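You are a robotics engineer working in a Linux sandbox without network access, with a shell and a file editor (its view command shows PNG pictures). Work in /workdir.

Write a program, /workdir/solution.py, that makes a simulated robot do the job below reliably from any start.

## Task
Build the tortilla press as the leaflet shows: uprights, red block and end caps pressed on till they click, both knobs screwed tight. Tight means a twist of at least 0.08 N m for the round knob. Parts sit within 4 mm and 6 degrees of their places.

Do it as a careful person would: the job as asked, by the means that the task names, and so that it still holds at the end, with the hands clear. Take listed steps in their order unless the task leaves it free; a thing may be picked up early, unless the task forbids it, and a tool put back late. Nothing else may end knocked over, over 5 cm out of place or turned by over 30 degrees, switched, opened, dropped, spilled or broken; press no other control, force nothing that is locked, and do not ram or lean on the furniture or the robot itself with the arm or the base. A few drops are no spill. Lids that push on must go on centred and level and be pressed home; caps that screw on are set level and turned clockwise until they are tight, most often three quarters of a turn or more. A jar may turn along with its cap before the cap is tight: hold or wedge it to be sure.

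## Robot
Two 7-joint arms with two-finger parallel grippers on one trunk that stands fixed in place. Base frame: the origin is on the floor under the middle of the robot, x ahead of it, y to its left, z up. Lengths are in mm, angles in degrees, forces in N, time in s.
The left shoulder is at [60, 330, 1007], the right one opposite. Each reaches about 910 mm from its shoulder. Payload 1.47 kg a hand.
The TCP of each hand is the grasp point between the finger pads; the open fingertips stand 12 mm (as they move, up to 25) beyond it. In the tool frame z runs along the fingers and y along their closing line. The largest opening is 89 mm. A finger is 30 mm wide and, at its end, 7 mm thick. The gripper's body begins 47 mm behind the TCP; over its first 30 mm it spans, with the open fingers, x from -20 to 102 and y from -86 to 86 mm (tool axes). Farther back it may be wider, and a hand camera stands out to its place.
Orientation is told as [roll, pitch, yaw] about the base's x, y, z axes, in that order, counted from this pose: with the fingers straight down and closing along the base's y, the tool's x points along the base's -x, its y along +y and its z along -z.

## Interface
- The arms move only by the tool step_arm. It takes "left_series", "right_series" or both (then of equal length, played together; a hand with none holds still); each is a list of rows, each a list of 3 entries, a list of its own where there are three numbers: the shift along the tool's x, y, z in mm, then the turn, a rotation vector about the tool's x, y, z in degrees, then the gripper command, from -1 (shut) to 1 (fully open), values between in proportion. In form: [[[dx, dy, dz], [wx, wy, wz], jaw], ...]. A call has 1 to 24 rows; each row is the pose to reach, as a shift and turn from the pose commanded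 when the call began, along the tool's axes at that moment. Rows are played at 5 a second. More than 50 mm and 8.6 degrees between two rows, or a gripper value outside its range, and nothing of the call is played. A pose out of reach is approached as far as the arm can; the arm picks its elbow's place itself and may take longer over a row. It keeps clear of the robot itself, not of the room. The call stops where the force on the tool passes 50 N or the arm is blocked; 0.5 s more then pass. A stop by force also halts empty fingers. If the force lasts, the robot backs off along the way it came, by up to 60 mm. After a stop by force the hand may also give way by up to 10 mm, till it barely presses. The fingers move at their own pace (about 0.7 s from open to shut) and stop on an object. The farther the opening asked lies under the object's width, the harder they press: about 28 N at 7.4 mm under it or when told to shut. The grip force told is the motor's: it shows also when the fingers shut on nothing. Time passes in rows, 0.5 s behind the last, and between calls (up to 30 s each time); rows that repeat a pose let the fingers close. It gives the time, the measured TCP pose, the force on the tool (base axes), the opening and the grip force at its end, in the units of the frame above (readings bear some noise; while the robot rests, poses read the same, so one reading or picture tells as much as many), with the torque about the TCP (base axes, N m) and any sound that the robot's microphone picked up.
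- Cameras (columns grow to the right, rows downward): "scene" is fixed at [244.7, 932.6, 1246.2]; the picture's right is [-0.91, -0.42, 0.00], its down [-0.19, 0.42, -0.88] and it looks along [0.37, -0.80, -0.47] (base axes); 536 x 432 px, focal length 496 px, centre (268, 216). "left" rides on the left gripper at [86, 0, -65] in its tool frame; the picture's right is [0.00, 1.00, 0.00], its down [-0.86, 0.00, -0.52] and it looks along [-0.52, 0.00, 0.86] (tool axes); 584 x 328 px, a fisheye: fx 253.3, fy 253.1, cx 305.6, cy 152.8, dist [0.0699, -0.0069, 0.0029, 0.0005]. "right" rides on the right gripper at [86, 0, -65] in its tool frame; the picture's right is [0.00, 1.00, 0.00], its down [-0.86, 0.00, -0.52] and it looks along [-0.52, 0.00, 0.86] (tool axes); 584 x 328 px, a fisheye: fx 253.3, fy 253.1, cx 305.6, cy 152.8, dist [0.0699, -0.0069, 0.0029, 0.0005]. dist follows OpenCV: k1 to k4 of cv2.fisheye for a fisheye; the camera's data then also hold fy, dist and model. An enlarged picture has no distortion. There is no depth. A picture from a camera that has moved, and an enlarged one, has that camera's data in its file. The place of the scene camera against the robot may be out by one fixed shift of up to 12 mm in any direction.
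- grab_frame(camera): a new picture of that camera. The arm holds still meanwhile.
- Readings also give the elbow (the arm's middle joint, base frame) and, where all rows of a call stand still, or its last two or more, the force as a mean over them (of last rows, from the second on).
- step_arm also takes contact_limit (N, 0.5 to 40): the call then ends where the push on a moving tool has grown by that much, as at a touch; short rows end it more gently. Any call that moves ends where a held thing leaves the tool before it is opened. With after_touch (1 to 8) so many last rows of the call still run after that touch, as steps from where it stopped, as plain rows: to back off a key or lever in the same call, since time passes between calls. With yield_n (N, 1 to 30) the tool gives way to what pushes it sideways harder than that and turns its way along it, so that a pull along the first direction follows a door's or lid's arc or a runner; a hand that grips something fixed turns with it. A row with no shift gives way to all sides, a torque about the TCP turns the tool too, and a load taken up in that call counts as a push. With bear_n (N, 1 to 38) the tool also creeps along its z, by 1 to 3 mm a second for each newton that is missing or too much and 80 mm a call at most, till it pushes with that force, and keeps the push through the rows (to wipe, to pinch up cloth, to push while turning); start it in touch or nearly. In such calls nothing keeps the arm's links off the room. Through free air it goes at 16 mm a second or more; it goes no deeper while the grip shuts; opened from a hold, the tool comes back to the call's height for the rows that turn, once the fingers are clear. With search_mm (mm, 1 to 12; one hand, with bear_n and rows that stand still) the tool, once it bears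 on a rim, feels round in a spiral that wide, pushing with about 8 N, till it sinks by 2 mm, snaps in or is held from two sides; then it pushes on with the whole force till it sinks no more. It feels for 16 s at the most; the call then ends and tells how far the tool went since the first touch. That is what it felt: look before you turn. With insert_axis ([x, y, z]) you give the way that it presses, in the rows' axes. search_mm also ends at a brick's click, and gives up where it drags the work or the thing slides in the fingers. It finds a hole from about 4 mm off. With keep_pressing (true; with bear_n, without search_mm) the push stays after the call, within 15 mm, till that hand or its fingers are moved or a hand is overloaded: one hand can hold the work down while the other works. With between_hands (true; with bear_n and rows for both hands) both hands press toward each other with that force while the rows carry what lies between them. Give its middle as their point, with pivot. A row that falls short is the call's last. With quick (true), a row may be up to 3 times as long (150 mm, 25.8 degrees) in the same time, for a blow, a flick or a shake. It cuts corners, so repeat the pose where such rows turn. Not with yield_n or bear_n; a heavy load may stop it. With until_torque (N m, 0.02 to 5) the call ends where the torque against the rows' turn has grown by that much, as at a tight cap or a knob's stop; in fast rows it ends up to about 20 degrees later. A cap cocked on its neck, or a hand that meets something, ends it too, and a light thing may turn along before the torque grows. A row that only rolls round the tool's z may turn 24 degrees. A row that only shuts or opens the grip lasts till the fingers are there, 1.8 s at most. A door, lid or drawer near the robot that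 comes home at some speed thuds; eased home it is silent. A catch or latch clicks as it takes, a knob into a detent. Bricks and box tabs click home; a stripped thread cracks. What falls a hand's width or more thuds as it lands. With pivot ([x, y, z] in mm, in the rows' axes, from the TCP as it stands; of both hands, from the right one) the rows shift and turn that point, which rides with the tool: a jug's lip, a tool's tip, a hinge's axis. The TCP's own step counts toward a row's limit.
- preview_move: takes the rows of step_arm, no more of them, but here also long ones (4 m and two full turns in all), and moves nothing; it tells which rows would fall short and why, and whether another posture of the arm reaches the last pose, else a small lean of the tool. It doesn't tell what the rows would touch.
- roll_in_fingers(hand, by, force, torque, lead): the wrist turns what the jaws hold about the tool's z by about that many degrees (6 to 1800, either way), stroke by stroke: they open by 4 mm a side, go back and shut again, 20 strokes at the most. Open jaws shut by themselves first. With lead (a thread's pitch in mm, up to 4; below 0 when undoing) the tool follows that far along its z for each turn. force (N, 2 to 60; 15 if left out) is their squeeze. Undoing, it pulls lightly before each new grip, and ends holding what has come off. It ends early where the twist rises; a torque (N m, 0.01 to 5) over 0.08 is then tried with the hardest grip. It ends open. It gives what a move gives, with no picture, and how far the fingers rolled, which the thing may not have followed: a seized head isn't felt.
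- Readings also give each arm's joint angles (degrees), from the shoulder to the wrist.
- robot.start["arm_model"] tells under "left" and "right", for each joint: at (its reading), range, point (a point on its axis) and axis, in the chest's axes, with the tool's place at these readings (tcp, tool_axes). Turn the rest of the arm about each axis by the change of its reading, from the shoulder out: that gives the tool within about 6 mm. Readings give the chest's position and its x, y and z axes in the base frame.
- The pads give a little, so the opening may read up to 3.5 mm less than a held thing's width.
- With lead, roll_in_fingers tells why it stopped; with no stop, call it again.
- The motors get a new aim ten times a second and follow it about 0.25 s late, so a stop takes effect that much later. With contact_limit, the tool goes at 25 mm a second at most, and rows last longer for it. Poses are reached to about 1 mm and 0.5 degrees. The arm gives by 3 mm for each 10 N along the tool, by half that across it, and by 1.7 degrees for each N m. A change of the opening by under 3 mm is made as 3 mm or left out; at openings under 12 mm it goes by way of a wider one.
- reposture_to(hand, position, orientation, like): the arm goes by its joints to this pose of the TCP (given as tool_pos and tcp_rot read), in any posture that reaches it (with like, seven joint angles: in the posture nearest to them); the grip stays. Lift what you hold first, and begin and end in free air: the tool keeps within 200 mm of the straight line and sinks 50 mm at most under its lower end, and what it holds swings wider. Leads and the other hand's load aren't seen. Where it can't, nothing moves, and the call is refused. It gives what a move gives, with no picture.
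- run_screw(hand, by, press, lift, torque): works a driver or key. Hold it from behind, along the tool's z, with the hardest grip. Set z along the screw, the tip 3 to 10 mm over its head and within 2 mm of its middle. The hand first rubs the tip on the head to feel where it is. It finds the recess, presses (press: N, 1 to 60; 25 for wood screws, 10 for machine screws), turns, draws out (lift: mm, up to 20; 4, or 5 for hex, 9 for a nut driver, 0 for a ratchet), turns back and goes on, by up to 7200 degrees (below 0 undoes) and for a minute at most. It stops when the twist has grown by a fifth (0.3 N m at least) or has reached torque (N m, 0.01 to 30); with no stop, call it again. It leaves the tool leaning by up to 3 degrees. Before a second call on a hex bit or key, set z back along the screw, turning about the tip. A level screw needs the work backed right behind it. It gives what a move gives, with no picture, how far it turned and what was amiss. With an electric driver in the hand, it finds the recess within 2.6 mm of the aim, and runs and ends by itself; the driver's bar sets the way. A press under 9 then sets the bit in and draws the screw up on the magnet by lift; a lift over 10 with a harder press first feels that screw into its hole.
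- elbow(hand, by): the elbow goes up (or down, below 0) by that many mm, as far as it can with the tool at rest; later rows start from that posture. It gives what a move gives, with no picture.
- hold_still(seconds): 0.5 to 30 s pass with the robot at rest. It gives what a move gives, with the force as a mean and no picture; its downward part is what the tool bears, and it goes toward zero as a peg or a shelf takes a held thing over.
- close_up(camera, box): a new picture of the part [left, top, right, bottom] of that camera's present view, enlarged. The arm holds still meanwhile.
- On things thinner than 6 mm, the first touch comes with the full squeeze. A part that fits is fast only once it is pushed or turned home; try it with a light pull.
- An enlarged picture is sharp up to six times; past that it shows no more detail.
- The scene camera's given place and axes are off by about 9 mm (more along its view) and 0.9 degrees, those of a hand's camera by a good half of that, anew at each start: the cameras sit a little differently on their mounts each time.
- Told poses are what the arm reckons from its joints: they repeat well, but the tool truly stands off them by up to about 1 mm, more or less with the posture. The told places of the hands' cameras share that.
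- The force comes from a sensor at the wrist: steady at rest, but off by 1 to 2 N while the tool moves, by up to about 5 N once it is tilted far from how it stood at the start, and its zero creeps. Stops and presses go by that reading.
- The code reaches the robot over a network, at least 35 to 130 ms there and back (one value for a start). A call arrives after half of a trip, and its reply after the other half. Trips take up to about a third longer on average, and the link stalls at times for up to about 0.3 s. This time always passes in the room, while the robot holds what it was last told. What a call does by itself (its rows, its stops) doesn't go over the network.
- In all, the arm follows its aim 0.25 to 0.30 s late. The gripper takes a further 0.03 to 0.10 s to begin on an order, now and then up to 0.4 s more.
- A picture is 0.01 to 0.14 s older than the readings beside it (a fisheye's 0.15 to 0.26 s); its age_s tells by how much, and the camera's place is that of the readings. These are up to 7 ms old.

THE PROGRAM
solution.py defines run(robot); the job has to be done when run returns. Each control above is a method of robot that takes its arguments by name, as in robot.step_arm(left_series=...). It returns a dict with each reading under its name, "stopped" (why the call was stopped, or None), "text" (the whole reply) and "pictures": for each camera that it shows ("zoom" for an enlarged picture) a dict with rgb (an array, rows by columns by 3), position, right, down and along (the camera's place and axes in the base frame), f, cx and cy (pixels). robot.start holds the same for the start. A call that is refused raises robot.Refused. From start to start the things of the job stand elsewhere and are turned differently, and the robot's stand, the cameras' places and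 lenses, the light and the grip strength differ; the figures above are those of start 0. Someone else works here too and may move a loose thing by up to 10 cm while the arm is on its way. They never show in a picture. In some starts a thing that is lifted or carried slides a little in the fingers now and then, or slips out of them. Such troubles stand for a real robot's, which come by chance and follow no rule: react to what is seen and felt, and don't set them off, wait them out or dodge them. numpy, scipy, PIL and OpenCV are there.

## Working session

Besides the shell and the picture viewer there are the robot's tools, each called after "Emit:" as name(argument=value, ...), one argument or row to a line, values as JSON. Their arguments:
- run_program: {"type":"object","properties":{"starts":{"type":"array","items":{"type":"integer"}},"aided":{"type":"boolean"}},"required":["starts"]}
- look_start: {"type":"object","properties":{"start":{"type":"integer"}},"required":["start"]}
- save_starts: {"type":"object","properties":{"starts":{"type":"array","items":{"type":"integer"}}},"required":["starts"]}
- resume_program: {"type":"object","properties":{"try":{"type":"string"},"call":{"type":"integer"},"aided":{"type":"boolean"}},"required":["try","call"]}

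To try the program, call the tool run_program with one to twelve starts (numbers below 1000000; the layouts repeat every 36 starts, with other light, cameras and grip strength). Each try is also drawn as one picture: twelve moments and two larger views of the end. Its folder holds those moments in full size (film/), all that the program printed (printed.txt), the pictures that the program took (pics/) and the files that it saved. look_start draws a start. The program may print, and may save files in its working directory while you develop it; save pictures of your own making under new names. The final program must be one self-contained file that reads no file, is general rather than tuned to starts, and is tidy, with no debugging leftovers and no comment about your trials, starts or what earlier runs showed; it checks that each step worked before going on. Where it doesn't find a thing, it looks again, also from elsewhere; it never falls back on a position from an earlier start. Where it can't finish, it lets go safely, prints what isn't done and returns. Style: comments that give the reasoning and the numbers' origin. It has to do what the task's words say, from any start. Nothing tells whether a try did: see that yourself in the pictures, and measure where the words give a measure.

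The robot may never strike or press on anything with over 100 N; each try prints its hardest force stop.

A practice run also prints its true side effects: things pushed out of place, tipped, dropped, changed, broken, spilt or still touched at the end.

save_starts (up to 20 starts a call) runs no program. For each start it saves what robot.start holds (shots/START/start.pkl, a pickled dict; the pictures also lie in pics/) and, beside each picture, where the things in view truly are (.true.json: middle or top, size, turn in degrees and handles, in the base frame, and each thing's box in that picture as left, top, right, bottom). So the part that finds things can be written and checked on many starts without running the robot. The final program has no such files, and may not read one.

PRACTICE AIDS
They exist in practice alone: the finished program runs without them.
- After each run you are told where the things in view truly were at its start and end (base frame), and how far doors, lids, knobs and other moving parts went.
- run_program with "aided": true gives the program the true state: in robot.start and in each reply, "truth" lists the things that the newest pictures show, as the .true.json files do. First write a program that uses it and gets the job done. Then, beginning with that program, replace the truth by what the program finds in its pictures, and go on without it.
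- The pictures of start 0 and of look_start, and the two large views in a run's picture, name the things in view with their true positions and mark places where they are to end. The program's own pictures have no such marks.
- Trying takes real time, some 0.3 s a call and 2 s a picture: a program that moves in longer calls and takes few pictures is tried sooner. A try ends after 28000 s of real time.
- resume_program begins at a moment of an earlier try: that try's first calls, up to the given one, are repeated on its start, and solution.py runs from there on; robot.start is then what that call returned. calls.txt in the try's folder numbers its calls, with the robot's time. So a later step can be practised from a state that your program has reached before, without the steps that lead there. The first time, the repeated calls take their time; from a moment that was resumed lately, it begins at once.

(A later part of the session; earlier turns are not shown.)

```bash
cd /workdir && cat src/h_find.py src/j_base.py src/k_job.py
```

```text
# ----------------------------------------------------------------------------
# Finding things
# ----------------------------------------------------------------------------
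CELL = 2.5          # mm; a template is forgiven about one cell
DIRECTIONS = 12     # of edges
SURE, LIKELY = 0.7, 0.5     # from near by, right poses are judged 0.75 to 0.95, wrong ones mostly under 0.65


class Chart:
    """What some pictures show of an area, as maps from above: edges by direction, and colours.
    There is a layer of maps for each height; on the right one all pictures agree."""

    def __init__(self, views, low, high, level):
        self.views, self.low, self.level, self.layers = views, vec(*low[:2]), level, {}
        self.size = tuple(np.ceil((vec(*high[:2]) - self.low) / CELL).astype(int))
        self.stacks = [self.flatten(view) for view in views]

    def flatten(self, view):
        """A picture's maps on the chart's own level; the last map tells where the picture shows anything."""
        fine = (2 * self.size[0], 2 * self.size[1])
        corners = np.float32([(0, 0), (100, 0), (100, 100), (0, 100)]) + np.float32(fine) / 2
        places = np.c_[self.low + (corners - 0.5) * CELL / 2, np.full(4, self.level)]
        q = apply(inv(view.camera), places)
        H = cv2.getPerspectiveTransform(corners, np.float32(q[:, :2] / q[:, 2:] * view.focal + view.centre))

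        def warp(image):
            return cv2.warpPerspective(image, H, fine, flags=cv2.INTER_LINEAR | cv2.WARP_INVERSE_MAP)

        shown = np.zeros(view.rgb.shape[:2], np.float32)
        shown[2:-2, 2:-2] = 1
        for corners in apply(view.tool, view.hand.corners).reshape(-1, 8, 3)[:-1]:
            cv2.fillConvexPoly(shown, cv2.convexHull(np.int32(view.project(corners))), 0)
        shown = cv2.erode(warp(shown), np.ones((7, 7), np.uint8))
        image = cv2.GaussianBlur(warp(view.blurred(1)), (0, 0), 0.7)
        slopes = [cv2.Sobel(image, -1, *order) / (8 * image + 160) for order in ((1, 0), (0, 1))]
        maps = []
        for a in np.radians(np.arange(DIRECTIONS) * 180 / DIRECTIONS):
            across = contrast(np.cos(a) * slopes[1] - np.sin(a) * slopes[0])
            along = contrast(np.cos(a) * slopes[0] + np.sin(a) * slopes[1])
            edge = np.maximum(across - 2 * along, 0)
            maps.append(cv2.GaussianBlur(cv2.dilate(edge ** 2 / (edge ** 2 + 0.035 ** 2), np.ones((3, 3), np.uint8)), (0, 0), 1))
        for k, name in enumerate(COLOURS):
            colour = warp(np.float32(view.colours[..., k]) / 255)
            maps.append(cv2.dilate(colour, np.ones((3, 3), np.uint8)) if name in ("steel", "hole") else colour)
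        return np.dstack([cv2.resize(m * shown, self.size, interpolation=cv2.INTER_AREA) for m in maps + [1]])

    def layer(self, z):
        """Seen from one eye, each other level is the chart's own, scaled about the point under the eye."""
        z = 4 * round(z / 4)
        if z not in self.layers:
            total = 0
            for view, stack in zip(self.views, self.stacks):
                eye = view.camera[:3, 3]
                scale = (eye[2] - self.level) / max(eye[2] - z, 30)
                M = np.c_[scale * np.eye(2), (1 - scale) * ((eye[:2] - self.low) / CELL - 0.5)]
                total = total + cv2.warpAffine(stack, M, self.size, flags=cv2.INTER_LINEAR | cv2.WARP_INVERSE_MAP)
            # What no picture shows counts as a little evidence, so that a half hidden thing is still tried.
            maps = (total[..., :-1] + 0.03) / (total[..., -1:] + 0.1)
            self.layers[z] = np.ascontiguousarray(255 * maps.transpose(2, 0, 1), np.uint8)
        return self.layers[z]

    def match(self, shape, T):
        """For each cell, how well the shape, posed as T but shifted there, agrees with the maps."""
        eye = apply(inv(T), vec(0, 0, 1e5))
        points, along, weight = shape.edges(eye)[:3]
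        along = along @ T[:3, :3].T
        channels = np.round(np.degrees(np.arctan2(along[:, 1], along[:, 0])) * DIRECTIONS / 180).astype(int) % DIRECTIONS
        every = len(points) // 70 + 1
        marks = [(points[::every], channels[::every], 0.6 * weight[::every] / weight[::every].sum())]
        spots = shape.seen_spots(eye)
        marks += [(spots[:, :3], DIRECTIONS + spots[:, 3].astype(int), 0.4 * spots[:, 4] / spots[:, 4].sum())]
        total = np.zeros(self.size[::-1], np.uint16)
        width, height = self.size
        for points, channels, weights in marks:
            points = apply(T, points)
            for (i, j), z, channel, w in zip(np.round(points[:, :2] / CELL).astype(int), points[:, 2], channels, weights):
                if abs(i) < width and abs(j) < height:
                    part = self.layer(z)[channel, max(j, 0):height + min(j, 0), max(i, 0):width + min(i, 0)]
                    total[max(-j, 0):height - max(j, 0), max(-i, 0):width - max(i, 0)] += part * np.uint16(round(200 * w))
        return total / np.float32(200 * 255)

    def guesses(self, shape, up, floors, count, yaws=(0, 360)):
        """The best few poses of a shape with a given side up, on any of the floors."""
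        span = 360 / len(shape.twins) if abs(up[2]) > 0.99 else 360
        step = min(15, np.degrees(1.8 * CELL / shape.radius))
        poses = [resting(shape, up, yaw, vec(0, 0, floor)) for floor in floors
                 for yaw in np.arange(yaws[0], min(yaws[1], yaws[0] + span), step)]
        best, which = np.zeros(self.size[::-1], np.float32), np.zeros(self.size[::-1], int)
        for k, T in enumerate(poses):
            score = self.match(shape, T)
            which[score > best] = k
            best = np.maximum(best, score)
        found = []
        for _ in range(count):
            j, i = np.unravel_index(best.argmax(), best.shape)
            found.append((best[j, i], shifted(poses[which[j, i]], np.r_[self.low + CELL * vec(i + 0.5, j + 0.5), 0])))
            cv2.circle(best, (int(i), int(j)), int(np.clip(0.5 * shape.radius, 10, 30) / CELL), 0, -1)
        return found


def colour_share(shape, T, views, screens):
    """How well the pictures show the shape's colours on it, and its own colour nowhere just outside it; 0 to 1."""
    on, off = [], []
    for view in views:
        eye = apply(inv(T), view.camera[:3, 3])

        def seen(points, colours, weights):
            shown = view.shows(apply(T, points), 2, screens)
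            u, v = np.round(view.project(apply(T, points[shown]))).astype(int).T
            return np.c_[view.colours[v, u, colours[shown].astype(int)] / 255, weights[shown]]

        spots = shape.seen_spots(eye)
        on.append(seen(spots[:, :3], spots[:, 3], spots[:, 4]))
        points, along = shape.edges(eye)[:2]
        across = 3 * unit(np.cross(along, eye - points))
        beside = np.r_[points + across, points - across]
        beside = beside[~shape.hides(2 * beside - eye, eye, 2)]
        off.append(seen(beside, np.full(len(beside), COLOURS.index(shape.colour)), np.ones(len(beside))))
    on, off = (rows[:, 0] @ rows[:, 1] / max(rows[:, 1].sum(), 1) for rows in map(np.concatenate, (on, off)))
    return on - off * (shape.colour in ("brown", "red", "black", "yellow"))


def judge(bench, thing, T, views, spread=(5, 5, 4, 8, 8, 6), spans=(6, 3, 1.5)):
    """Fits the thing from the guess T. Returns how good the result is, up to 1, and the pose."""
    shape, screens = thing.shape, bench.screens([thing], apply(T, thing.shape.middle))
    T, edges = fit(alone(shape), T, views, spread, spans, screens)
    quality = 0.7 * edges + 0.3 * colour_share(shape, T, views, screens)
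    if shape.holds:
        # It can neither float nor lie inside something else. The boards' frames are hollow, so they may be entered.
        outline = apply(T, np.r_[shape.corners, shape.samples[::2, :3], shape.core])
        sunk = -bench.room(outline, [thing] + bench.every(*FLAT_THINGS)).min()
        quality -= 0.06 * (max(sunk - 2.5, 0) + max(bench.room(outline, [thing]).min() - 4, 0))
        # A part that no picture shows whole is easily made up of other things' edges.
        quality -= 0.3 * (1 - np.any([view.shows(outline) for view in views], 0).mean())
    return quality, T


def variants(shape, T):
    """Poses that look much like T from above: propped up on an edge or a frame, or slid along its length."""
    middle = apply(T, shape.middle)
    long = T[:3, np.argmax(np.ptp(shape.corners, axis=0))]
    long = unit(long * (1, 1, 0)) if abs(long[2]) < 0.7 else T[:3, 0]
    turns = [turn(long, roll) for roll in (-28, -14, 14, 28)] + [turn(np.cross(Z, long), pitch) for pitch in (-8, 8)]
    if shape.radius > 100:
        turns = [turn(long, roll) for roll in (-18, -6, 6, 18)] + [turn(np.cross(Z, long), pitch) for pitch in (-4, 4)]
    return [pose(middle, R) @ pose(-middle) @ T for R in turns] + [shifted(T, by * long) for by in (-10, 10)]


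def settle(bench, thing, T, views):
    """Judges a guess and its variants, and returns the best."""
    middle = apply(T, thing.shape.middle)
    views = sorted((view for view in views if view.shows(apply(T, thing.shape.samples[:, :3])).mean() > 0.15),
                   key=lambda view: np.linalg.norm(view.camera[:3, 3] - middle) / view.focal ** 0.3)[:4]
    if not views:
        return 0.0, T
    best = judge(bench, thing, T, views)
    if thing.shape.holds and best[0] > 0.35:
        for _ in range(2):
            middle = apply(best[1], thing.shape.middle)
            flipped = pose(middle, turn(Z, 180)) @ pose(-middle) @ best[1]
            tries = [flipped] + variants(thing.shape, best[1])
            better = max((judge(bench, thing, guess, views) for guess in tries), key=lambda result: result[0])
            if better[0] < best[0] + 0.01:
                break
            best = better
    return best


def candidates(bench, chart, thing, count, floors, yaws=(0, 360)):
    """Judged poses for a thing in the chart, the best first; enough of them to hold count things."""
    shape = thing.shape
    guesses = [guess for up in [*shape.rests, *shape.perches] for guess in chart.guesses(shape, up, floors, count + 2, yaws)]
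    guesses.sort(key=lambda guess: -guess[0])
    results = [settle(bench, thing, T, chart.views) for score, T in guesses[:4 * count + 4] if score > 0.65 * guesses[0][0]]
    log("search", shape.name, [(round(float(g[0]), 2), round(float(r[0]), 2)) for g, r in zip(guesses, results)])  # DEBUG
    return sorted(results, key=lambda result: -result[0])


def search(bench, chart, shape, count, floors):
    """Adds up to count things of a shape that the chart shows to the bench."""
    found = []
    for quality, T in candidates(bench, chart, Thing(shape, None), count, floors):
        apart = all(shape.distance(apply(inv(other.T) @ T, shape.core)).min() > 1 for other in found)
        phantom = any(kind is shape and np.linalg.norm(apply(T, shape.middle) - place) < 15 for kind, place in bench.phantoms)
        if quality > LIKELY and len(found) < count and apart and not phantom:
            found.append(Thing(shape, T))
            found[-1].quality = quality  # DEBUG
    bench.things += found


def find_furniture(bench, chart):
    """Adds the leaflet and the two boards to the bench. All three face the robot."""
    def options(shape):
        results = candidates(bench, chart, Thing(shape, None), 1, [bench.table], (-30, 30))
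        return [(quality, [Thing(shape, T)]) for quality, T in results if quality > 0.35] + [(0, [])]

    # The boards differ only in their fittings, so they are told apart as a pair.
    pairs = [(q + r, a + b) for (q, a), (r, b) in itertools.product(options(PLATE_BOARD), options(LEVER_BOARD))
             if not (a and b and gap(a[0].T, b[0].T)[0] < 230)]
    bench.things += max(pairs, key=lambda pair: pair[0])[1] + options(LEAFLET)[0][1]


def find_clutter(bench, chart):
    """Marks the gloves and cloths that lie about, by their strong colours."""
    maps = chart.layer(bench.table + 40)
    gaudy = cv2.blur(np.maximum(*(maps[DIRECTIONS + COLOURS.index(name)] for name in ("gaudy", "red"))), (12, 12))
    spots = np.array([(*(chart.low + CELL * 12 * vec(i, j)), bench.table) for j, i in np.argwhere(gaudy[::12, ::12] > 110)]).reshape(-1, 3)
    bench.things += [Thing(CLUTTER, pose(spot)) for spot in spots[bench.room(spots + 10 * Z, table=False) > 35]]


def base_in(view):
    """The judged pose of the base in a picture. Its white disc, 136 mm across, tells how far below it lies."""
    r, _, b = view.blurred(1).transpose(2, 0, 1) + 1
    eye, best = view.camera[:3, 3], (0.0, None)
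    tried = []
    for limit in np.arange(0.1, 0.45, 0.04):    # the camera's cast is not known yet
        mask = cv2.morphologyEx(np.uint8(((r - b) / r < limit) & (r > 70)), cv2.MORPH_OPEN, np.ones((5, 5), np.uint8))
        for outline in cv2.findContours(mask, cv2.RETR_LIST, cv2.CHAIN_APPROX_NONE)[0]:
            rays = np.c_[(outline[:, 0] - view.centre) / view.focal, np.ones(len(outline))] @ view.camera[:3, :3].T
            if len(outline) < 120 or rays[:, 2].max() > -0.2:
                continue
            rim = rays[:, :2] / -rays[:, 2:]    # on a level 1 mm under the camera
            centre, radius = cv2.minEnclosingCircle(np.float32(rim))
            middle = eye + 68 / radius * vec(*centre, -1)
            round_share = (np.linalg.norm(rim - centre, axis=1) > 0.93 * radius).mean()
            if round_share > 0.5 and 150 < 68 / radius < 700 and all(np.linalg.norm(middle - other) > 15 for other in tried):
                tried.append(middle)
                poses = [pose(middle, turn(Z, yaw)) for yaw in range(0, 180, 4)]
                T = max((fit(alone(BASE), T, [view], (3, 3, 8, 0.1, 0.1, 3), (7, 3)) for T in poses), key=lambda result: result[1])[0]
                for half_turn in (0, 180):
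                    result = fit(alone(BASE), T @ pose(rotation=turn(Z, half_turn)), [view], (3, 3, 8, 1, 1, 2), (5, 2.5))
                    best = max(best, result[::-1], key=lambda result: result[0])
    return best


# ----------------------------------------------------------------------------
# Setting the base straight
# ----------------------------------------------------------------------------
# Turned so, the cheeks are on the side of the left board and the posts on that of the right one,
# where they lie, and pins and caps go in just as they lie on their board, along the robot's x.
WORK_HEADING = -90
BASE_RIM = np.array([(x, y, -BASE_HEIGHT + 6) for x in np.linspace(-140, 140, 15) for y in np.linspace(-85, 85, 9)
                     if abs(x) == 140 or abs(y) == 85])


def base_room(bench, poses):
    points = apply_each(np.array(poses), BASE_RIM)
    return bench.room(points, bench.every(BASE), table=False).min(1)


def work_place(bench):
    """Where the base is best built on: as near as the boards show the table to reach, but no nearer than
    520 mm, where a leaning hand would crowd the trunk; between the shoulders; and clear of everything."""
    nearest = min(board.T[0, 3] for board in bench.every(PLATE_BOARD, LEVER_BOARD)) - 80
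    spots = np.array([(nearest + x, y, bench.press[2, 3]) for x in range(0, 130, 10) for y in range(-160, 161, 10)])
    poses = [pose(spot, turn(Z, WORK_HEADING)) for spot in spots]
    leaflets = [np.maximum(leaflet.T[0, 3] - spots[:, 0], 0) for leaflet in bench.every(LEAFLET)]
    cost = np.abs(spots[:, 0] - 530) / 40 + np.abs(spots[:, 1] + 20) / 60 + np.maximum(45 - base_room(bench, poses), 0) / 6
    cost += sum(np.maximum(190 - distance, 0) / 20 for distance in leaflets)
    return poses[np.argmin(cost)]


def base_path(bench, goal):
    """Poses that slide the base to the goal. It turns where it has most room: here, there, or on a spot between."""
    start = bench.press
    yaw, by = heading(start[:3, 0]), wrap(heading(goal[:3, 0]) - heading(start[:3, 0]))
    middle, options = (start[:3, 3] + goal[:3, 3]) / 2, []
    vias = [middle + (x, y, 0) for x in range(-30, 61, 30) for y in range(-90, 91, 30)] + [middle, start[:3, 3], goal[:3, 3]]
    for via, turning, (first, second) in itertools.product(vias, (by, by - 360 * np.sign(by)), ((0, 1), (0.5, 0.5))):
        stops = [(start[:3, 3], 0), (via, first), (via, second), (goal[:3, 3], 1)]
        poses = []
        for (a, s), (b, t) in itertools.pairwise(stops):
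            count = int(np.ceil(max(np.linalg.norm(b - a) / 10, abs(turning) * (t - s) / 4)))
            poses += [pose(a + k * (b - a), turn(Z, yaw + turning * (s + k * (t - s)))) for k in np.arange(1, count + 1) / max(count, 1)]
        # Dragged by one end it strays by up to 15 mm.
        options.append((len(poses) + 0.3 * np.maximum(25 - base_room(bench, poses), 0).sum(), poses))
    return min(options, key=lambda option: option[0])[1]


def slide_base(hands):
    """Drags the base by the web between two mortises, stroke by stroke, looking after each."""
    bench = hands.bench
    goal = work_place(bench)
    log("work place", pp(goal))  # DEBUG
    for _ in range(7):
        distance, turning = gap(bench.press, goal)
        if distance < 20 and turning < 7:
            return
        path = np.array([bench.press] + base_path(bench, goal))
        options = []
        for arm, (x, y), twist, tilt in itertools.product(hands.arms, ((-HINGE_X, CHEEK_Y), (HINGE_X, POST_Y)), (0, 180), (0,)):
            grip = pose((x, 0, 7), hand_rotation(twist))
            costs = arm_cost(arm, path @ grip)
            costs[1:][np.abs(np.diff(arm.posture(path @ grip)[1])) > 90] = np.inf
            costs[bench.hand_room(arm, path @ grip, 2 * y - 14, bench.every(BASE)) < 5] = np.inf
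            count = min(np.isfinite(np.cumsum(costs)).sum(), 32)
            if count > 1:
                options.append((costs[:count].mean() - count, arm, grip, 2 * y - 18.8, count))
        if not options:
            raise Trouble("no hand can take hold of the base")
        _, arm, grip, web, count = min(options, key=lambda option: option[0])
        # The fingers are 13 mm thick in an 18.8 mm mortise: 2.5 mm off the web they have play both ways.
        arm.asked_opening = web + 5
        hands.go(arm, shifted(bench.press @ grip, 45 * Z))
        hands.fit_press([arm.look(apply(bench.press, grip[:3, 3] * (1, 0, 0)), 80)], (4, 4, 1, 0.2, 0.2, 2), (6, 3, 1.5))
        arm.move(shifted(bench.press @ grip, 24 * Z), 12)
        if arm.move(bench.press @ grip, 3, contact_limit=8):
            arm.shift(45 * Z)
            continue
        arm.grip(0)
        stopped = arm.follow(list(path[1:count] @ grip))
        log("drag", arm.side, count, len(path), stopped, arm.opening, arm.force)  # DEBUG
        arm.grip(web + 5)
        # The gripped end went with the hand, but the base lags by some degrees about it.
        end = pose(np.r_[arm.pose[:2, 3], bench.press[2, 3]], turn(Z, heading((arm.pose @ inv(grip))[:3, 0])))
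        guesses = [end @ pose(rotation=turn(Z, lag)) @ pose(grip[:3, 3] * (-1, 0, 0)) for lag in range(-15, 16, 3)]
        bench.press = guesses[5]
        arm.shift(45 * Z, 8)
        view = hands.look_from(arm, bench.press[:3, 3], 190, 330)
        screens = bench.screens(bench.every(BASE), end[:3, 3])
        bench.press, score = max((fit(alone(BASE), T, [view], (8, 8, 1, 0.2, 0.2, 4), (10, 5, 2), screens) for T in guesses),
                                 key=lambda result: result[1])
        log("base at", pp(bench.press), score)  # DEBUG
        if score < 0.5:
            raise Trouble("the base is not where it was dragged to")
        overlay("base", [view], [(BASE, bench.press)])  # DEBUG
    raise Trouble("the base could not be set straight")


# ----------------------------------------------------------------------------
# The steps of the leaflet
# ----------------------------------------------------------------------------
class Builder(Hands):
    def fetch(self, shape, seat, way, lean_limit, tip, radius):
        """Takes a part and lines it up before its seat. way: how it goes in, in the press frame;
        tip: its point that leads. Returns the arm, the tool's pose at the seat, and the way's direction."""
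        def goal():
            return Goal(self.bench.press @ seat, self.bench.press[:3, :3] @ way, lean_limit, tip)

        holding = [arm for arm in self.arms if arm.held]
        arm = holding[0] if holding else self.take(shape, goal())
        checkpoint(self.link, self.bench, "taken " + shape.name)  # DEBUG
        tool = self.line_up(arm, seat, goal(), apply(seat, tip) - way, radius)
        return arm, tool, unit(goal().way_in)

    def mount(self, thing, seat):
        thing.seat, thing.T = seat, self.bench.press @ seat

    def push_on(self, shape, seat, depth, enough, tip):
        """Sets an upright or the block depth mm into its hole; let go after enough mm, it drops the rest of the way."""
        clicks = self.link.clicks
        arm, tool, way = self.fetch(shape, shifted(seat, (depth - enough) * Z), -(enough + 7) * Z, 55, tip, 60)
        left = self.advance(arm, tool, way, (enough + 3.5, enough + 1.5, enough - 3, 0), 5)
        if left > enough - 4:
            left = self.feel_in(arm, tool, way)
        if left > enough - 4:
            arm.shift(10 * Z)
            raise Trouble(f"the {shape.name} does not go into its hole")
        thing = arm.held
        self.let_go(arm)
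        self.mount(thing, seat)
        self.press_home(apply(seat, shape.corners[:, 2].max() * Z))
        if self.link.clicks == clicks:
            raise Trouble(f"the {shape.name} did not click")

    def upright(self, shape, seat):
        self.push_on(shape, seat, MORTISE_DEPTH, 12, shape.corners[:, 2].min() * Z)

    def block(self):
        self.push_on(BLOCK, BLOCK_SEAT, 13, 11, vec(0, 0, -13))

    def lay(self, shape, seat, hinge):
        """Lays the plate or the lever between its uprights, whose tops it meets 32 mm over its seat."""
        arm, tool, way = self.fetch(shape, seat, -40 * Z, 16, hinge, 110)
        left = self.advance(arm, tool, way, (36, 33, 27, 16, 6, 2.5, -3), 5)
        if left > 4:
            arm.move(shifted(tool, 40 * Z), 10)
            raise Trouble(f"the {shape.name} does not go between the uprights")
        thing = arm.held
        self.let_go(arm)
        found = self.measure(thing, apply(seat, hinge * (0.8, 1, 1)), 80, (-90, 90))
        log("hinge off by", apply(found, hinge) - apply(seat, hinge))  # DEBUG
        self.mount(thing, seat)

    def pin(self, shape, seat):
        length = shape.corners[:, 2].max()
        arm, tool, way = self.fetch(shape, seat, (length + 7) * Y, 35, length * Z, 60)
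        left = self.advance(arm, tool, way, (length + 4, length + 1.5, length - 4, *np.arange(length - 14, 4, -12), -1), 5)
        if left > 3:
            raise Trouble(f"the {shape.name} does not go through")
        thing = arm.held
        self.let_go(arm)
        self.mount(thing, seat)

    def pusher(self, arm, point, way):
        """A pose in which the edge of the shut fingertips meets a point, to push it along a level way."""
        R = turn(np.cross(way, Z), 15) @ hand_rotation(heading(way))
        return pose(point - R @ vec(-15, 0, tip_reach(0) - 4), R)

    def cap(self, seat, pin_seat):
        bench, clicks = self.bench, self.link.clicks
        arm, tool, way = self.fetch(CAP, seat, -19 * Y, 35, vec(0, 0, 0), 45)
        other = arm.other
        arm.busy = True
        backing = self.pusher(other, apply(bench.press @ pin_seat, -16 * Z), -way)
        other.asked_opening = 0
        self.go(other, shifted(backing, 12 * way), backing)
        self.advance(other, backing, -way, (6, -2), 2.5)
        left = self.advance(arm, tool, way, (16, 13.5, 9, 4, -2), 4)
        for _ in range(12):
            if self.link.clicks > clicks or abs(arm.force @ way) > 40:
                break
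            self.link.call("step_arm", **{hand.side + "_series": hand.rows([shifted(hand.pose, 0.8 * along)] * 2)
                                          for hand, along in ((arm, way), (other, -way))})
            log("   squeeze", difference(arm.pose, tool), arm.force, difference(other.pose, backing), other.force, self.link.clicks - clicks)  # DEBUG
        self.link.call("step_arm", **{hand.side + "_series": hand.rows([shifted(hand.pose, -abs(hand.force @ way) * 0.15 * along)])
                                      for hand, along in ((arm, way), (other, -way))})
        thing, arm.busy = arm.held, False
        other.shift(10 * way + 10 * Z)
        self.let_go(arm)
        self.mount(thing, seat)
        if self.link.clicks == clicks:
            raise Trouble("the cap did not click")

    def knob(self, seat):
        arm, tool, way = self.fetch(KNOB, seat, -18 * Z, 3, vec(0, 0, 0), 45)
        self.advance(arm, tool, way, (15, 12.5, 8, 0), 4)
        checkpoint(self.link, self.bench, "knob set")  # DEBUG
        reply = self.link.call("roll_in_fingers", hand=arm.side, by=720, torque=0.15, lead=1.0)
        log(reply["text"][-600:], difference(arm.pose, tool))  # DEBUG
        thing = arm.held
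        self.let_go(arm)
        self.mount(thing, seat)

    def steps(self):
        return ([(f"a {shape.name}", self.upright, shape, seat) for shape, seats in ((CHEEK, CHEEK_SEATS), (POST, POST_SEATS)) for seat in seats]
                + [("the plate", self.lay, PLATE, PLATE_SEAT, vec(-HINGE_X, 0, PLATE_HINGE_Z)),
                   ("the long pin", self.pin, LONG_PIN, LONG_PIN_SEAT),
                   ("the red block", self.block),
                   ("the lever", self.lay, LEVER, LEVER_SEAT, vec(112.5, 0, 0)),
                   ("the short pin", self.pin, SHORT_PIN, SHORT_PIN_SEAT),
                   ("the short pin's cap", self.cap, CAP_SEATS[0], SHORT_PIN_SEAT),
                   ("the long pin's cap", self.cap, CAP_SEATS[1], LONG_PIN_SEAT),
                   ("the lever's knob", self.knob, KNOB_SEATS[1]),
                   ("the plate's knob", self.knob, KNOB_SEATS[0])])
```

```bash
cd /workdir && cat dev/x2.py dev/debug.py dev/build.py dev/lib.py dev/ed.py dev/lg dev/t_plan.py
```

```text
def run(robot):
  try:
    link, bench = start_up(robot)
    if bench is None:
        bench = Bench(); hands = Builder(link, bench)
        hands.find_base()
        for arm in link.arms: hands.calibrate(arm)
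        hands.survey()
        checkpoint(link, bench, "surveyed")
        slide_base(hands)
        checkpoint(link, bench, "base")
    else:
        hands = Builder(link, bench); hands.centre = bench.press[:3, 3]
        for t in bench.mounted:
            for s in CHEEK_SEATS + POST_SEATS:
                if t.shape in (CHEEK, POST) and gap(s, t.seat)[0] < 4: t.seat = s
    for name, step, *args in hands.steps()[len(bench.mounted) - 1:]:
        log("=====", name)
        step(*args)
        checkpoint(link, bench, name.replace("'", ""))
  except Exception: log(traceback.format_exc(limit=-2))


# ---- development aids (not part of the final program) ----
import pickle, time, traceback, os
CALLS = [0]
def fmt(x):
    if isinstance(x, np.ndarray): return "[" + " ".join(f"{v:.1f}".replace("-0.0", "0").replace(".0", "") for v in x.ravel()) + "]"
    if isinstance(x, (tuple, list)): return "(" + " ".join(map(fmt, x)) + ")"
    return f"{x:.2f}" if isinstance(x, (float, np.floating)) else str(x)
def log(*a):
    with open("log.txt", "a") as f: f.write(" ".join(map(fmt, a)) + "\n")
def pp(T):
    return fmt(T[:3, 3]) + fmt(Rotation.from_matrix(T[:3, :3]).as_euler("xyz", degrees=True))
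def trace_call(link, name, args, reply):
    CALLS[0] += 1
    extra = [l for l in reply["text"].split("\n") if not l.startswith(("left_", "right_", "chest", "t:", "left joints", "right joints"))]
    s = f"#{CALLS[0]} t={link.last['t']} {name} " + str({k: (len(v) if k.endswith('series') else np.round(v, 2).tolist() if isinstance(v, (list, float)) else v) for k, v in args.items()})
    if name not in ("close_up", "hold_still", "preview_move"):
        for h in ("left", "right"):
            if h + "_series" in args or args.get("hand") == h:
                s += f" {h[0]} p={reply[h+'_tool_pos']} r={reply[h+'_tcp_rot']} F={reply[h+'_contact_force']} M={reply[h+'_torque']} o={reply[h+'_opening']} g={reply[h+'_finger_force']} q={np.round(reply[h+'_joint angles']).astype(int).tolist()}"
    if name == "close_up":
        side = args["camera"]
        with open("views.txt", "a") as f: f.write(f"{CALLS[0]} {side} {link.last[side + '_opening']}\n")
        extra = []
    with open("calls_log.txt", "a") as f: f.write(s + (" || " + " | ".join(extra) if extra else "") + "\n")
    if reply.get("truth"): link.truth = reply["truth"]
def overlay(name, views, items, scale=0.75):
    from PIL import Image
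    ims = []
    for v in views:
        im = np.ascontiguousarray(v.rgb.copy())
        for shape, T in items:
            P = apply(T, shape.edges(apply(inv(T), v.camera[:3, 3]))[0])
            P = P[v.shows(P, 0, [(s, t) for s, t in items if t is not T])]
            for u in v.project(P): cv2.circle(im, (int(u[0] * 16), int(u[1] * 16)), 14, (0, 255, 255), -1, cv2.LINE_AA, 4)
        ims.append(cv2.resize(im, None, fx=scale, fy=scale, interpolation=cv2.INTER_AREA))
    Image.fromarray(np.hstack(ims)).save(name if "/" in name else f"ov_{CALLS[0]:03d}_{name.replace(' ', '_')}.jpg", quality=88)
NAMES = {"press base": "BASE", "press plate": "PLATE", "press lever": "LEVER", "long pin": "LONG_PIN", "short pin": "SHORT_PIN", "short cheek": "CHEEK", "tall post": "POST",
         "pressure block": "BLOCK", "red end cap": "CAP", "round knob": "KNOB", "press plate board": "PLATE_BOARD", "press lever board": "LEVER_BOARD"}
def truth_pose(t):
    """rough pose from a truth entry (direction of any tilt is unknown)"""
    if t["name"] not in NAMES: return None
    shape = globals()[NAMES[t["name"]]]; c = vec(*t["centre"]); R = turn(Z, t["yaw"])
    if shape in (PLATE_BOARD, LEVER_BOARD): return shape, pose(c, turn(Z, t["yaw"] + 90))
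    if shape in (CHEEK, POST, KNOB, LONG_PIN, SHORT_PIN, CAP): R = R @ turn(X, t["tilt"])
    if shape in (LONG_PIN, SHORT_PIN, CAP): R = turn(Z, t["yaw"] + 90) @ turn(Y, 90)
    return shape, pose(c - R @ shape.middle, R)
def bench_from_truth(things):
    bench = Bench(); bench.table = 740.0
    for t in things:
        r = truth_pose(t)
        if r: bench.things.append(Thing(*r))
    base = bench.every(BASE)[0]; base.seat = np.eye(4)
    left = bench.every(PLATE_BOARD)[0]
    if not bench.every(LEVER_BOARD):
        pin = bench.every(LONG_PIN)[0]; R = turn(Z, heading(pin.T[:3, 2]))
        bench.things.append(Thing(LEVER_BOARD, pose(np.r_[(pin.middle - R @ vec(9, 88, 0))[:2], 750], R)))
    lane = np.mean([b.T[1, 3] for b in bench.every(PLATE_BOARD, LEVER_BOARD)])
    bench.things.append(Thing(LEAFLET, pose((base.T[0, 3] + 237, lane, 740), turn(Y, 27))))
    return bench
def checkpoint(link, bench, name):
    ids = {id(v): k for k, v in globals().items() if isinstance(v, Shape)}
    state = dict(table=bench.table, things=[(ids[id(t.shape)], t.T.tolist(), None if t.seat is None else t.seat.tolist()) for t in bench.things],
                 arms=[(a.mount_error.tolist(), a.asked_opening, bench.things.index(a.held) if a.held else None, None if a.in_hand is None else a.in_hand.tolist(), a.width, a.white.tolist()) for a in link.arms], sure=[t.sure for t in bench.things], calls=CALLS[0])
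    import json
    json.dump(state, open(f"cp_{CALLS[0]:04d}_{name.replace(' ', '_')}.json", "w"))
    log("== checkpoint", CALLS[0], name, "t =", link.last["t"])
RESUME = None
def start_up(robot):
    """link and bench, from the truth or from an embedded checkpoint"""
    if RESUME is None:
        link = Link(robot); return link, None
    state, extra = RESUME
    robot.start.setdefault("pictures", {})
    for side in ("left", "right"): robot.start["pictures"][side] = dict(extra["lens"], rgb=np.zeros((328, 584, 3)))
    robot.start["arm_model"] = extra["arm_model"]
    link = Link(robot); bench = Bench(); bench.table = state["table"]; CALLS[0] = state["calls"]
    for name, T, seat in state["things"]:
        t = Thing(globals()[name], np.array(T)); t.seat = None if seat is None else np.array(seat); bench.things.append(t)
    for t, s in zip(bench.things, state["sure"]): t.sure = s
    for a, (m, o, h, ih, w, white) in zip(link.arms, state["arms"]):
        a.white = np.float32(white)
        a.mount_error, a.asked_opening, a.width = np.array(m), o, w
        a.held, a.in_hand = (None if h is None else bench.things[h]), (None if ih is None else np.array(ih))
    return link, bench
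def all_truth(robot, link):
    """truth of everything, after moving both hands to see the whole table"""
    seen = {}
    def add(ts):
        for t in ts or []: seen[(t["name"], tuple(t["centre"]))] = t
    add(robot.start.get("truth"))
    return list(seen.values())
def save_views(name, views, **more):
    rows = [dict(side=v.arm.side, told=v.told, tool=v.tool, focal=v.focal, centre=v.centre, opening=v.opening, png=cv2.imencode(".png", v.rgb)[1].tobytes(),
                 mount=v.arm.mount_error, white=v.arm.white) for v in views]
    pickle.dump(dict(views=rows, **more), open(name, "wb"))
def load_views(name):
    d = pickle.load(open(name, "rb")); views = []
    class A: pass
    for r in d["views"]:
        a = A(); a.side, a.mount_error, a.pose, a.opening, a.held = r["side"], r["mount"], r["tool"], r["opening"], None
        R = r["told"][:3, :3]
        views.append(View(dict(right=R[:, 0], down=R[:, 1], along=R[:, 2], position=r["told"][:3, 3], f=r["focal"], cx=r["centre"][0] + .5, cy=r["centre"][1] + .5,
                               rgb=cv2.imdecode(np.frombuffer(r["png"], np.uint8), 1)), a))
        a.white = r.get("white", np.float32([1.07, 1.02, 0.91]))
    if "white" not in d["views"][0] and len(views) == 17:
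        for k in (1, 9):
            w = np.median([sample(v.blurred(3), v.project(d['press'][None, :3, 3])[None])[0, 0] for v in views[k:k + 4]], 0)
            for v in views[k:k + 8]: v.arm.white = w / w.mean()
    return views, d
"""build.py [final | extra files... [checkpoint.json]]: concatenates src/*.py into solution.py"""
import sys, glob, json
args = sys.argv[1:]
text = "".join(open(f).read() for f in sorted(glob.glob('/workdir/src/*.py')))
if args[:1] == ['final']:
    text = "".join(l for l in text.splitlines(True) if not l.rstrip().endswith('# DEBUG'))
else:
    text += open('/workdir/dev/debug.py').read() + "".join("\n\n" + open(f).read() for f in args if f.endswith('.py'))
    for f in args:
        if f.endswith('.json'):
            extra = dict(lens=dict(f=253.3, fy=253.1, cx=305.6, cy=152.8, dist=[0.0699, -0.0069, 0.0029, 0.0005]),
                         arm_model=__import__('pickle').load(open('/workdir/shots/0/start.pkl', 'rb'))['arm_model'])
            text += f"\nRESUME = ({json.load(open(f))!r}, {extra!r})\n"
open('/workdir/solution.py', 'w').write(text)
compile(text, 'solution.py', 'exec')
print(len(text.splitlines()), 'lines')
import sys, glob, pickle, time, os
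os.environ.setdefault("OPENBLAS_NUM_THREADS", "1")
sys.path.insert(0, '/workdir/dev')
from truth import truth
_text = "".join(open(f).read() for f in sorted(glob.glob('/workdir/src/*.py'))) + open('/workdir/dev/debug.py').read()
open('/tmp/_all.py', 'w').write(_text)
exec(compile(_text, '/tmp/_all.py', 'exec'))
SURVEYS = {int(f.split('start')[1].split('/')[0]): f for f in sorted(glob.glob('/workdir/runs/*/survey.pkl'))}
def log(*a): print(" ".join(map(fmt, a)))
def offline(cp):
    """link and bench from a checkpoint file, with both hands far away"""
    import json
    global RESUME
    class F: pass
    r = F(); r.start = pickle.load(open('/workdir/shots/0/start.pkl', 'rb'))
    for s, y in (("left", 470), ("right", -470)): r.start[s + "_tool_pos"] = [300, y * 2, 1030]
    RESUME = (json.load(open(cp)), dict(lens={k: r.start['pictures']['left'][k] for k in ("f", "fy", "cx", "cy", "dist")}, arm_model=r.start['arm_model']))
    return start_up(r)
def run_views(folder, calls=None):
    """{call: View} for the close-ups of a run, with the mounts of its last checkpoint"""
    import json
    cp = json.load(open(sorted(glob.glob(folder + '/cp_*.json'))[-1])); out = {}
    rows = [l.split() for l in open(folder + '/views.txt')]; files = sorted(glob.glob(folder + '/pics/*zoom*.png'))
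    class A: pass
    for (call, side, opening), f in zip(rows, files):
        if calls is not None and int(call) not in calls: continue
        j = json.load(open(f[:-4] + '.json')); a = A(); st = cp['arms'][side == 'right']
        j = j.get('camera', j) if isinstance(j.get('camera'), dict) else j
        told = pose(j['position'], Rotation.from_matrix(np.array([j['right'], j['down'], j['along']]).T).as_matrix())
        a.side, a.mount_error, a.pose, a.opening, a.held, a.white = side, np.array(st[0]), told @ inv(CAMERA_MOUNT), float(opening), None, np.float32(st[5])
        out[int(call)] = View(dict(j, rgb=cv2.imread(f)[..., ::-1].copy()), a)
    return out
def sub(f, a, b, cnt=1):
    f = f if '/' in f else __import__('glob').glob(f'/workdir/src/{f}*.py')[0]
    s = open(f).read(); assert a in s, (f, a); open(f, 'w').write(s.replace(a, b, cnt))
def between(f, a, b, new):
    """replace from the start of a up to (not including) b; b=None: to the end"""
    f = f if '/' in f else __import__('glob').glob(f'/workdir/src/{f}*.py')[0]
    s = open(f).read(); i = s.index(a); j = len(s) if b is None else s.index(b, i + 1); open(f, 'w').write(s[:i] + new + s[j:])
#!/bin/bash
# lg RUN START [N]: tail of the log
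grep -v "^search [a-z ]* *[[(]\|^ *[~^]*$" /workdir/runs/$1_start$2/log.txt | sed 's/np.float64//g; s/\([0-9]\.[0-9][0-9]\)[0-9]*/\1/g; s/  */ /g' | tail -${3:-20} | cut -c1-${4:-190}
import sys, pickle, time
sys.path.insert(0, '/workdir/dev')
from truth import truth
exec(open('/workdir/solution.py').read())
class Fake: pass
for n in map(int, sys.argv[1:]):
    r = Fake(); r.start = pickle.load(open(f'/workdir/shots/{n}/start.pkl', 'rb'))
    for s, y in (("left", 470), ("right", -470)): r.start[s + "_tool_pos"] = [300, y * 2, 1030]
    link = Link(r); bench = bench_from_truth(truth(n))
    bx = bench.every(PLATE_BOARD)[0].T[0, 3]; lane = bench.every(LEAFLET)[0].T[1, 3]
    bench.press = pose((max(bx - 80, 520), np.clip(-20, lane - 50, lane + 50), 774), turn(Z, -90))
    out = []
    for shape, seat, lim in [(CHEEK, pose((0,0,12)) @ s, 55) for s in CHEEK_SEATS] + [(POST, pose((0,0,12)) @ s, 55) for s in POST_SEATS] + [(PLATE, PLATE_SEAT, 16), (LONG_PIN, LONG_PIN_SEAT, 35), (BLOCK, BLOCK_SEAT, 50), (LEVER, LEVER_SEAT, 16), (SHORT_PIN, SHORT_PIN_SEAT, 35)] + [(CAP, s, 35) for s in CAP_SEATS] + [(KNOB, s, 3) for s in KNOB_SEATS]:
        if not bench.loose(shape): out.append(shape.name + " unseen"); continue
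        thing = bench.loose(shape)[0]; goal = Goal(bench.press @ seat, lean_limit=lim); t0 = time.time(); txt = shape.name
        for k in range(4):
            p = plan_move(bench, link.arms, [thing], goal)
            if p is None: txt += " NONE"; break
            T = thing.T @ p.tool
            txt += f" {p.arm.side[0]}{p.cost:.0f}/l{lean(T):.0f}/o{p.opening - p.width:.0f}"
            thing.T = p.goal.T
            if p.goal is goal: break
        thing.T, thing.seat = goal.T, seat
        out.append(txt + f" ({time.time() - t0:.0f}s)")
    print(n, "; ".join(out))
```

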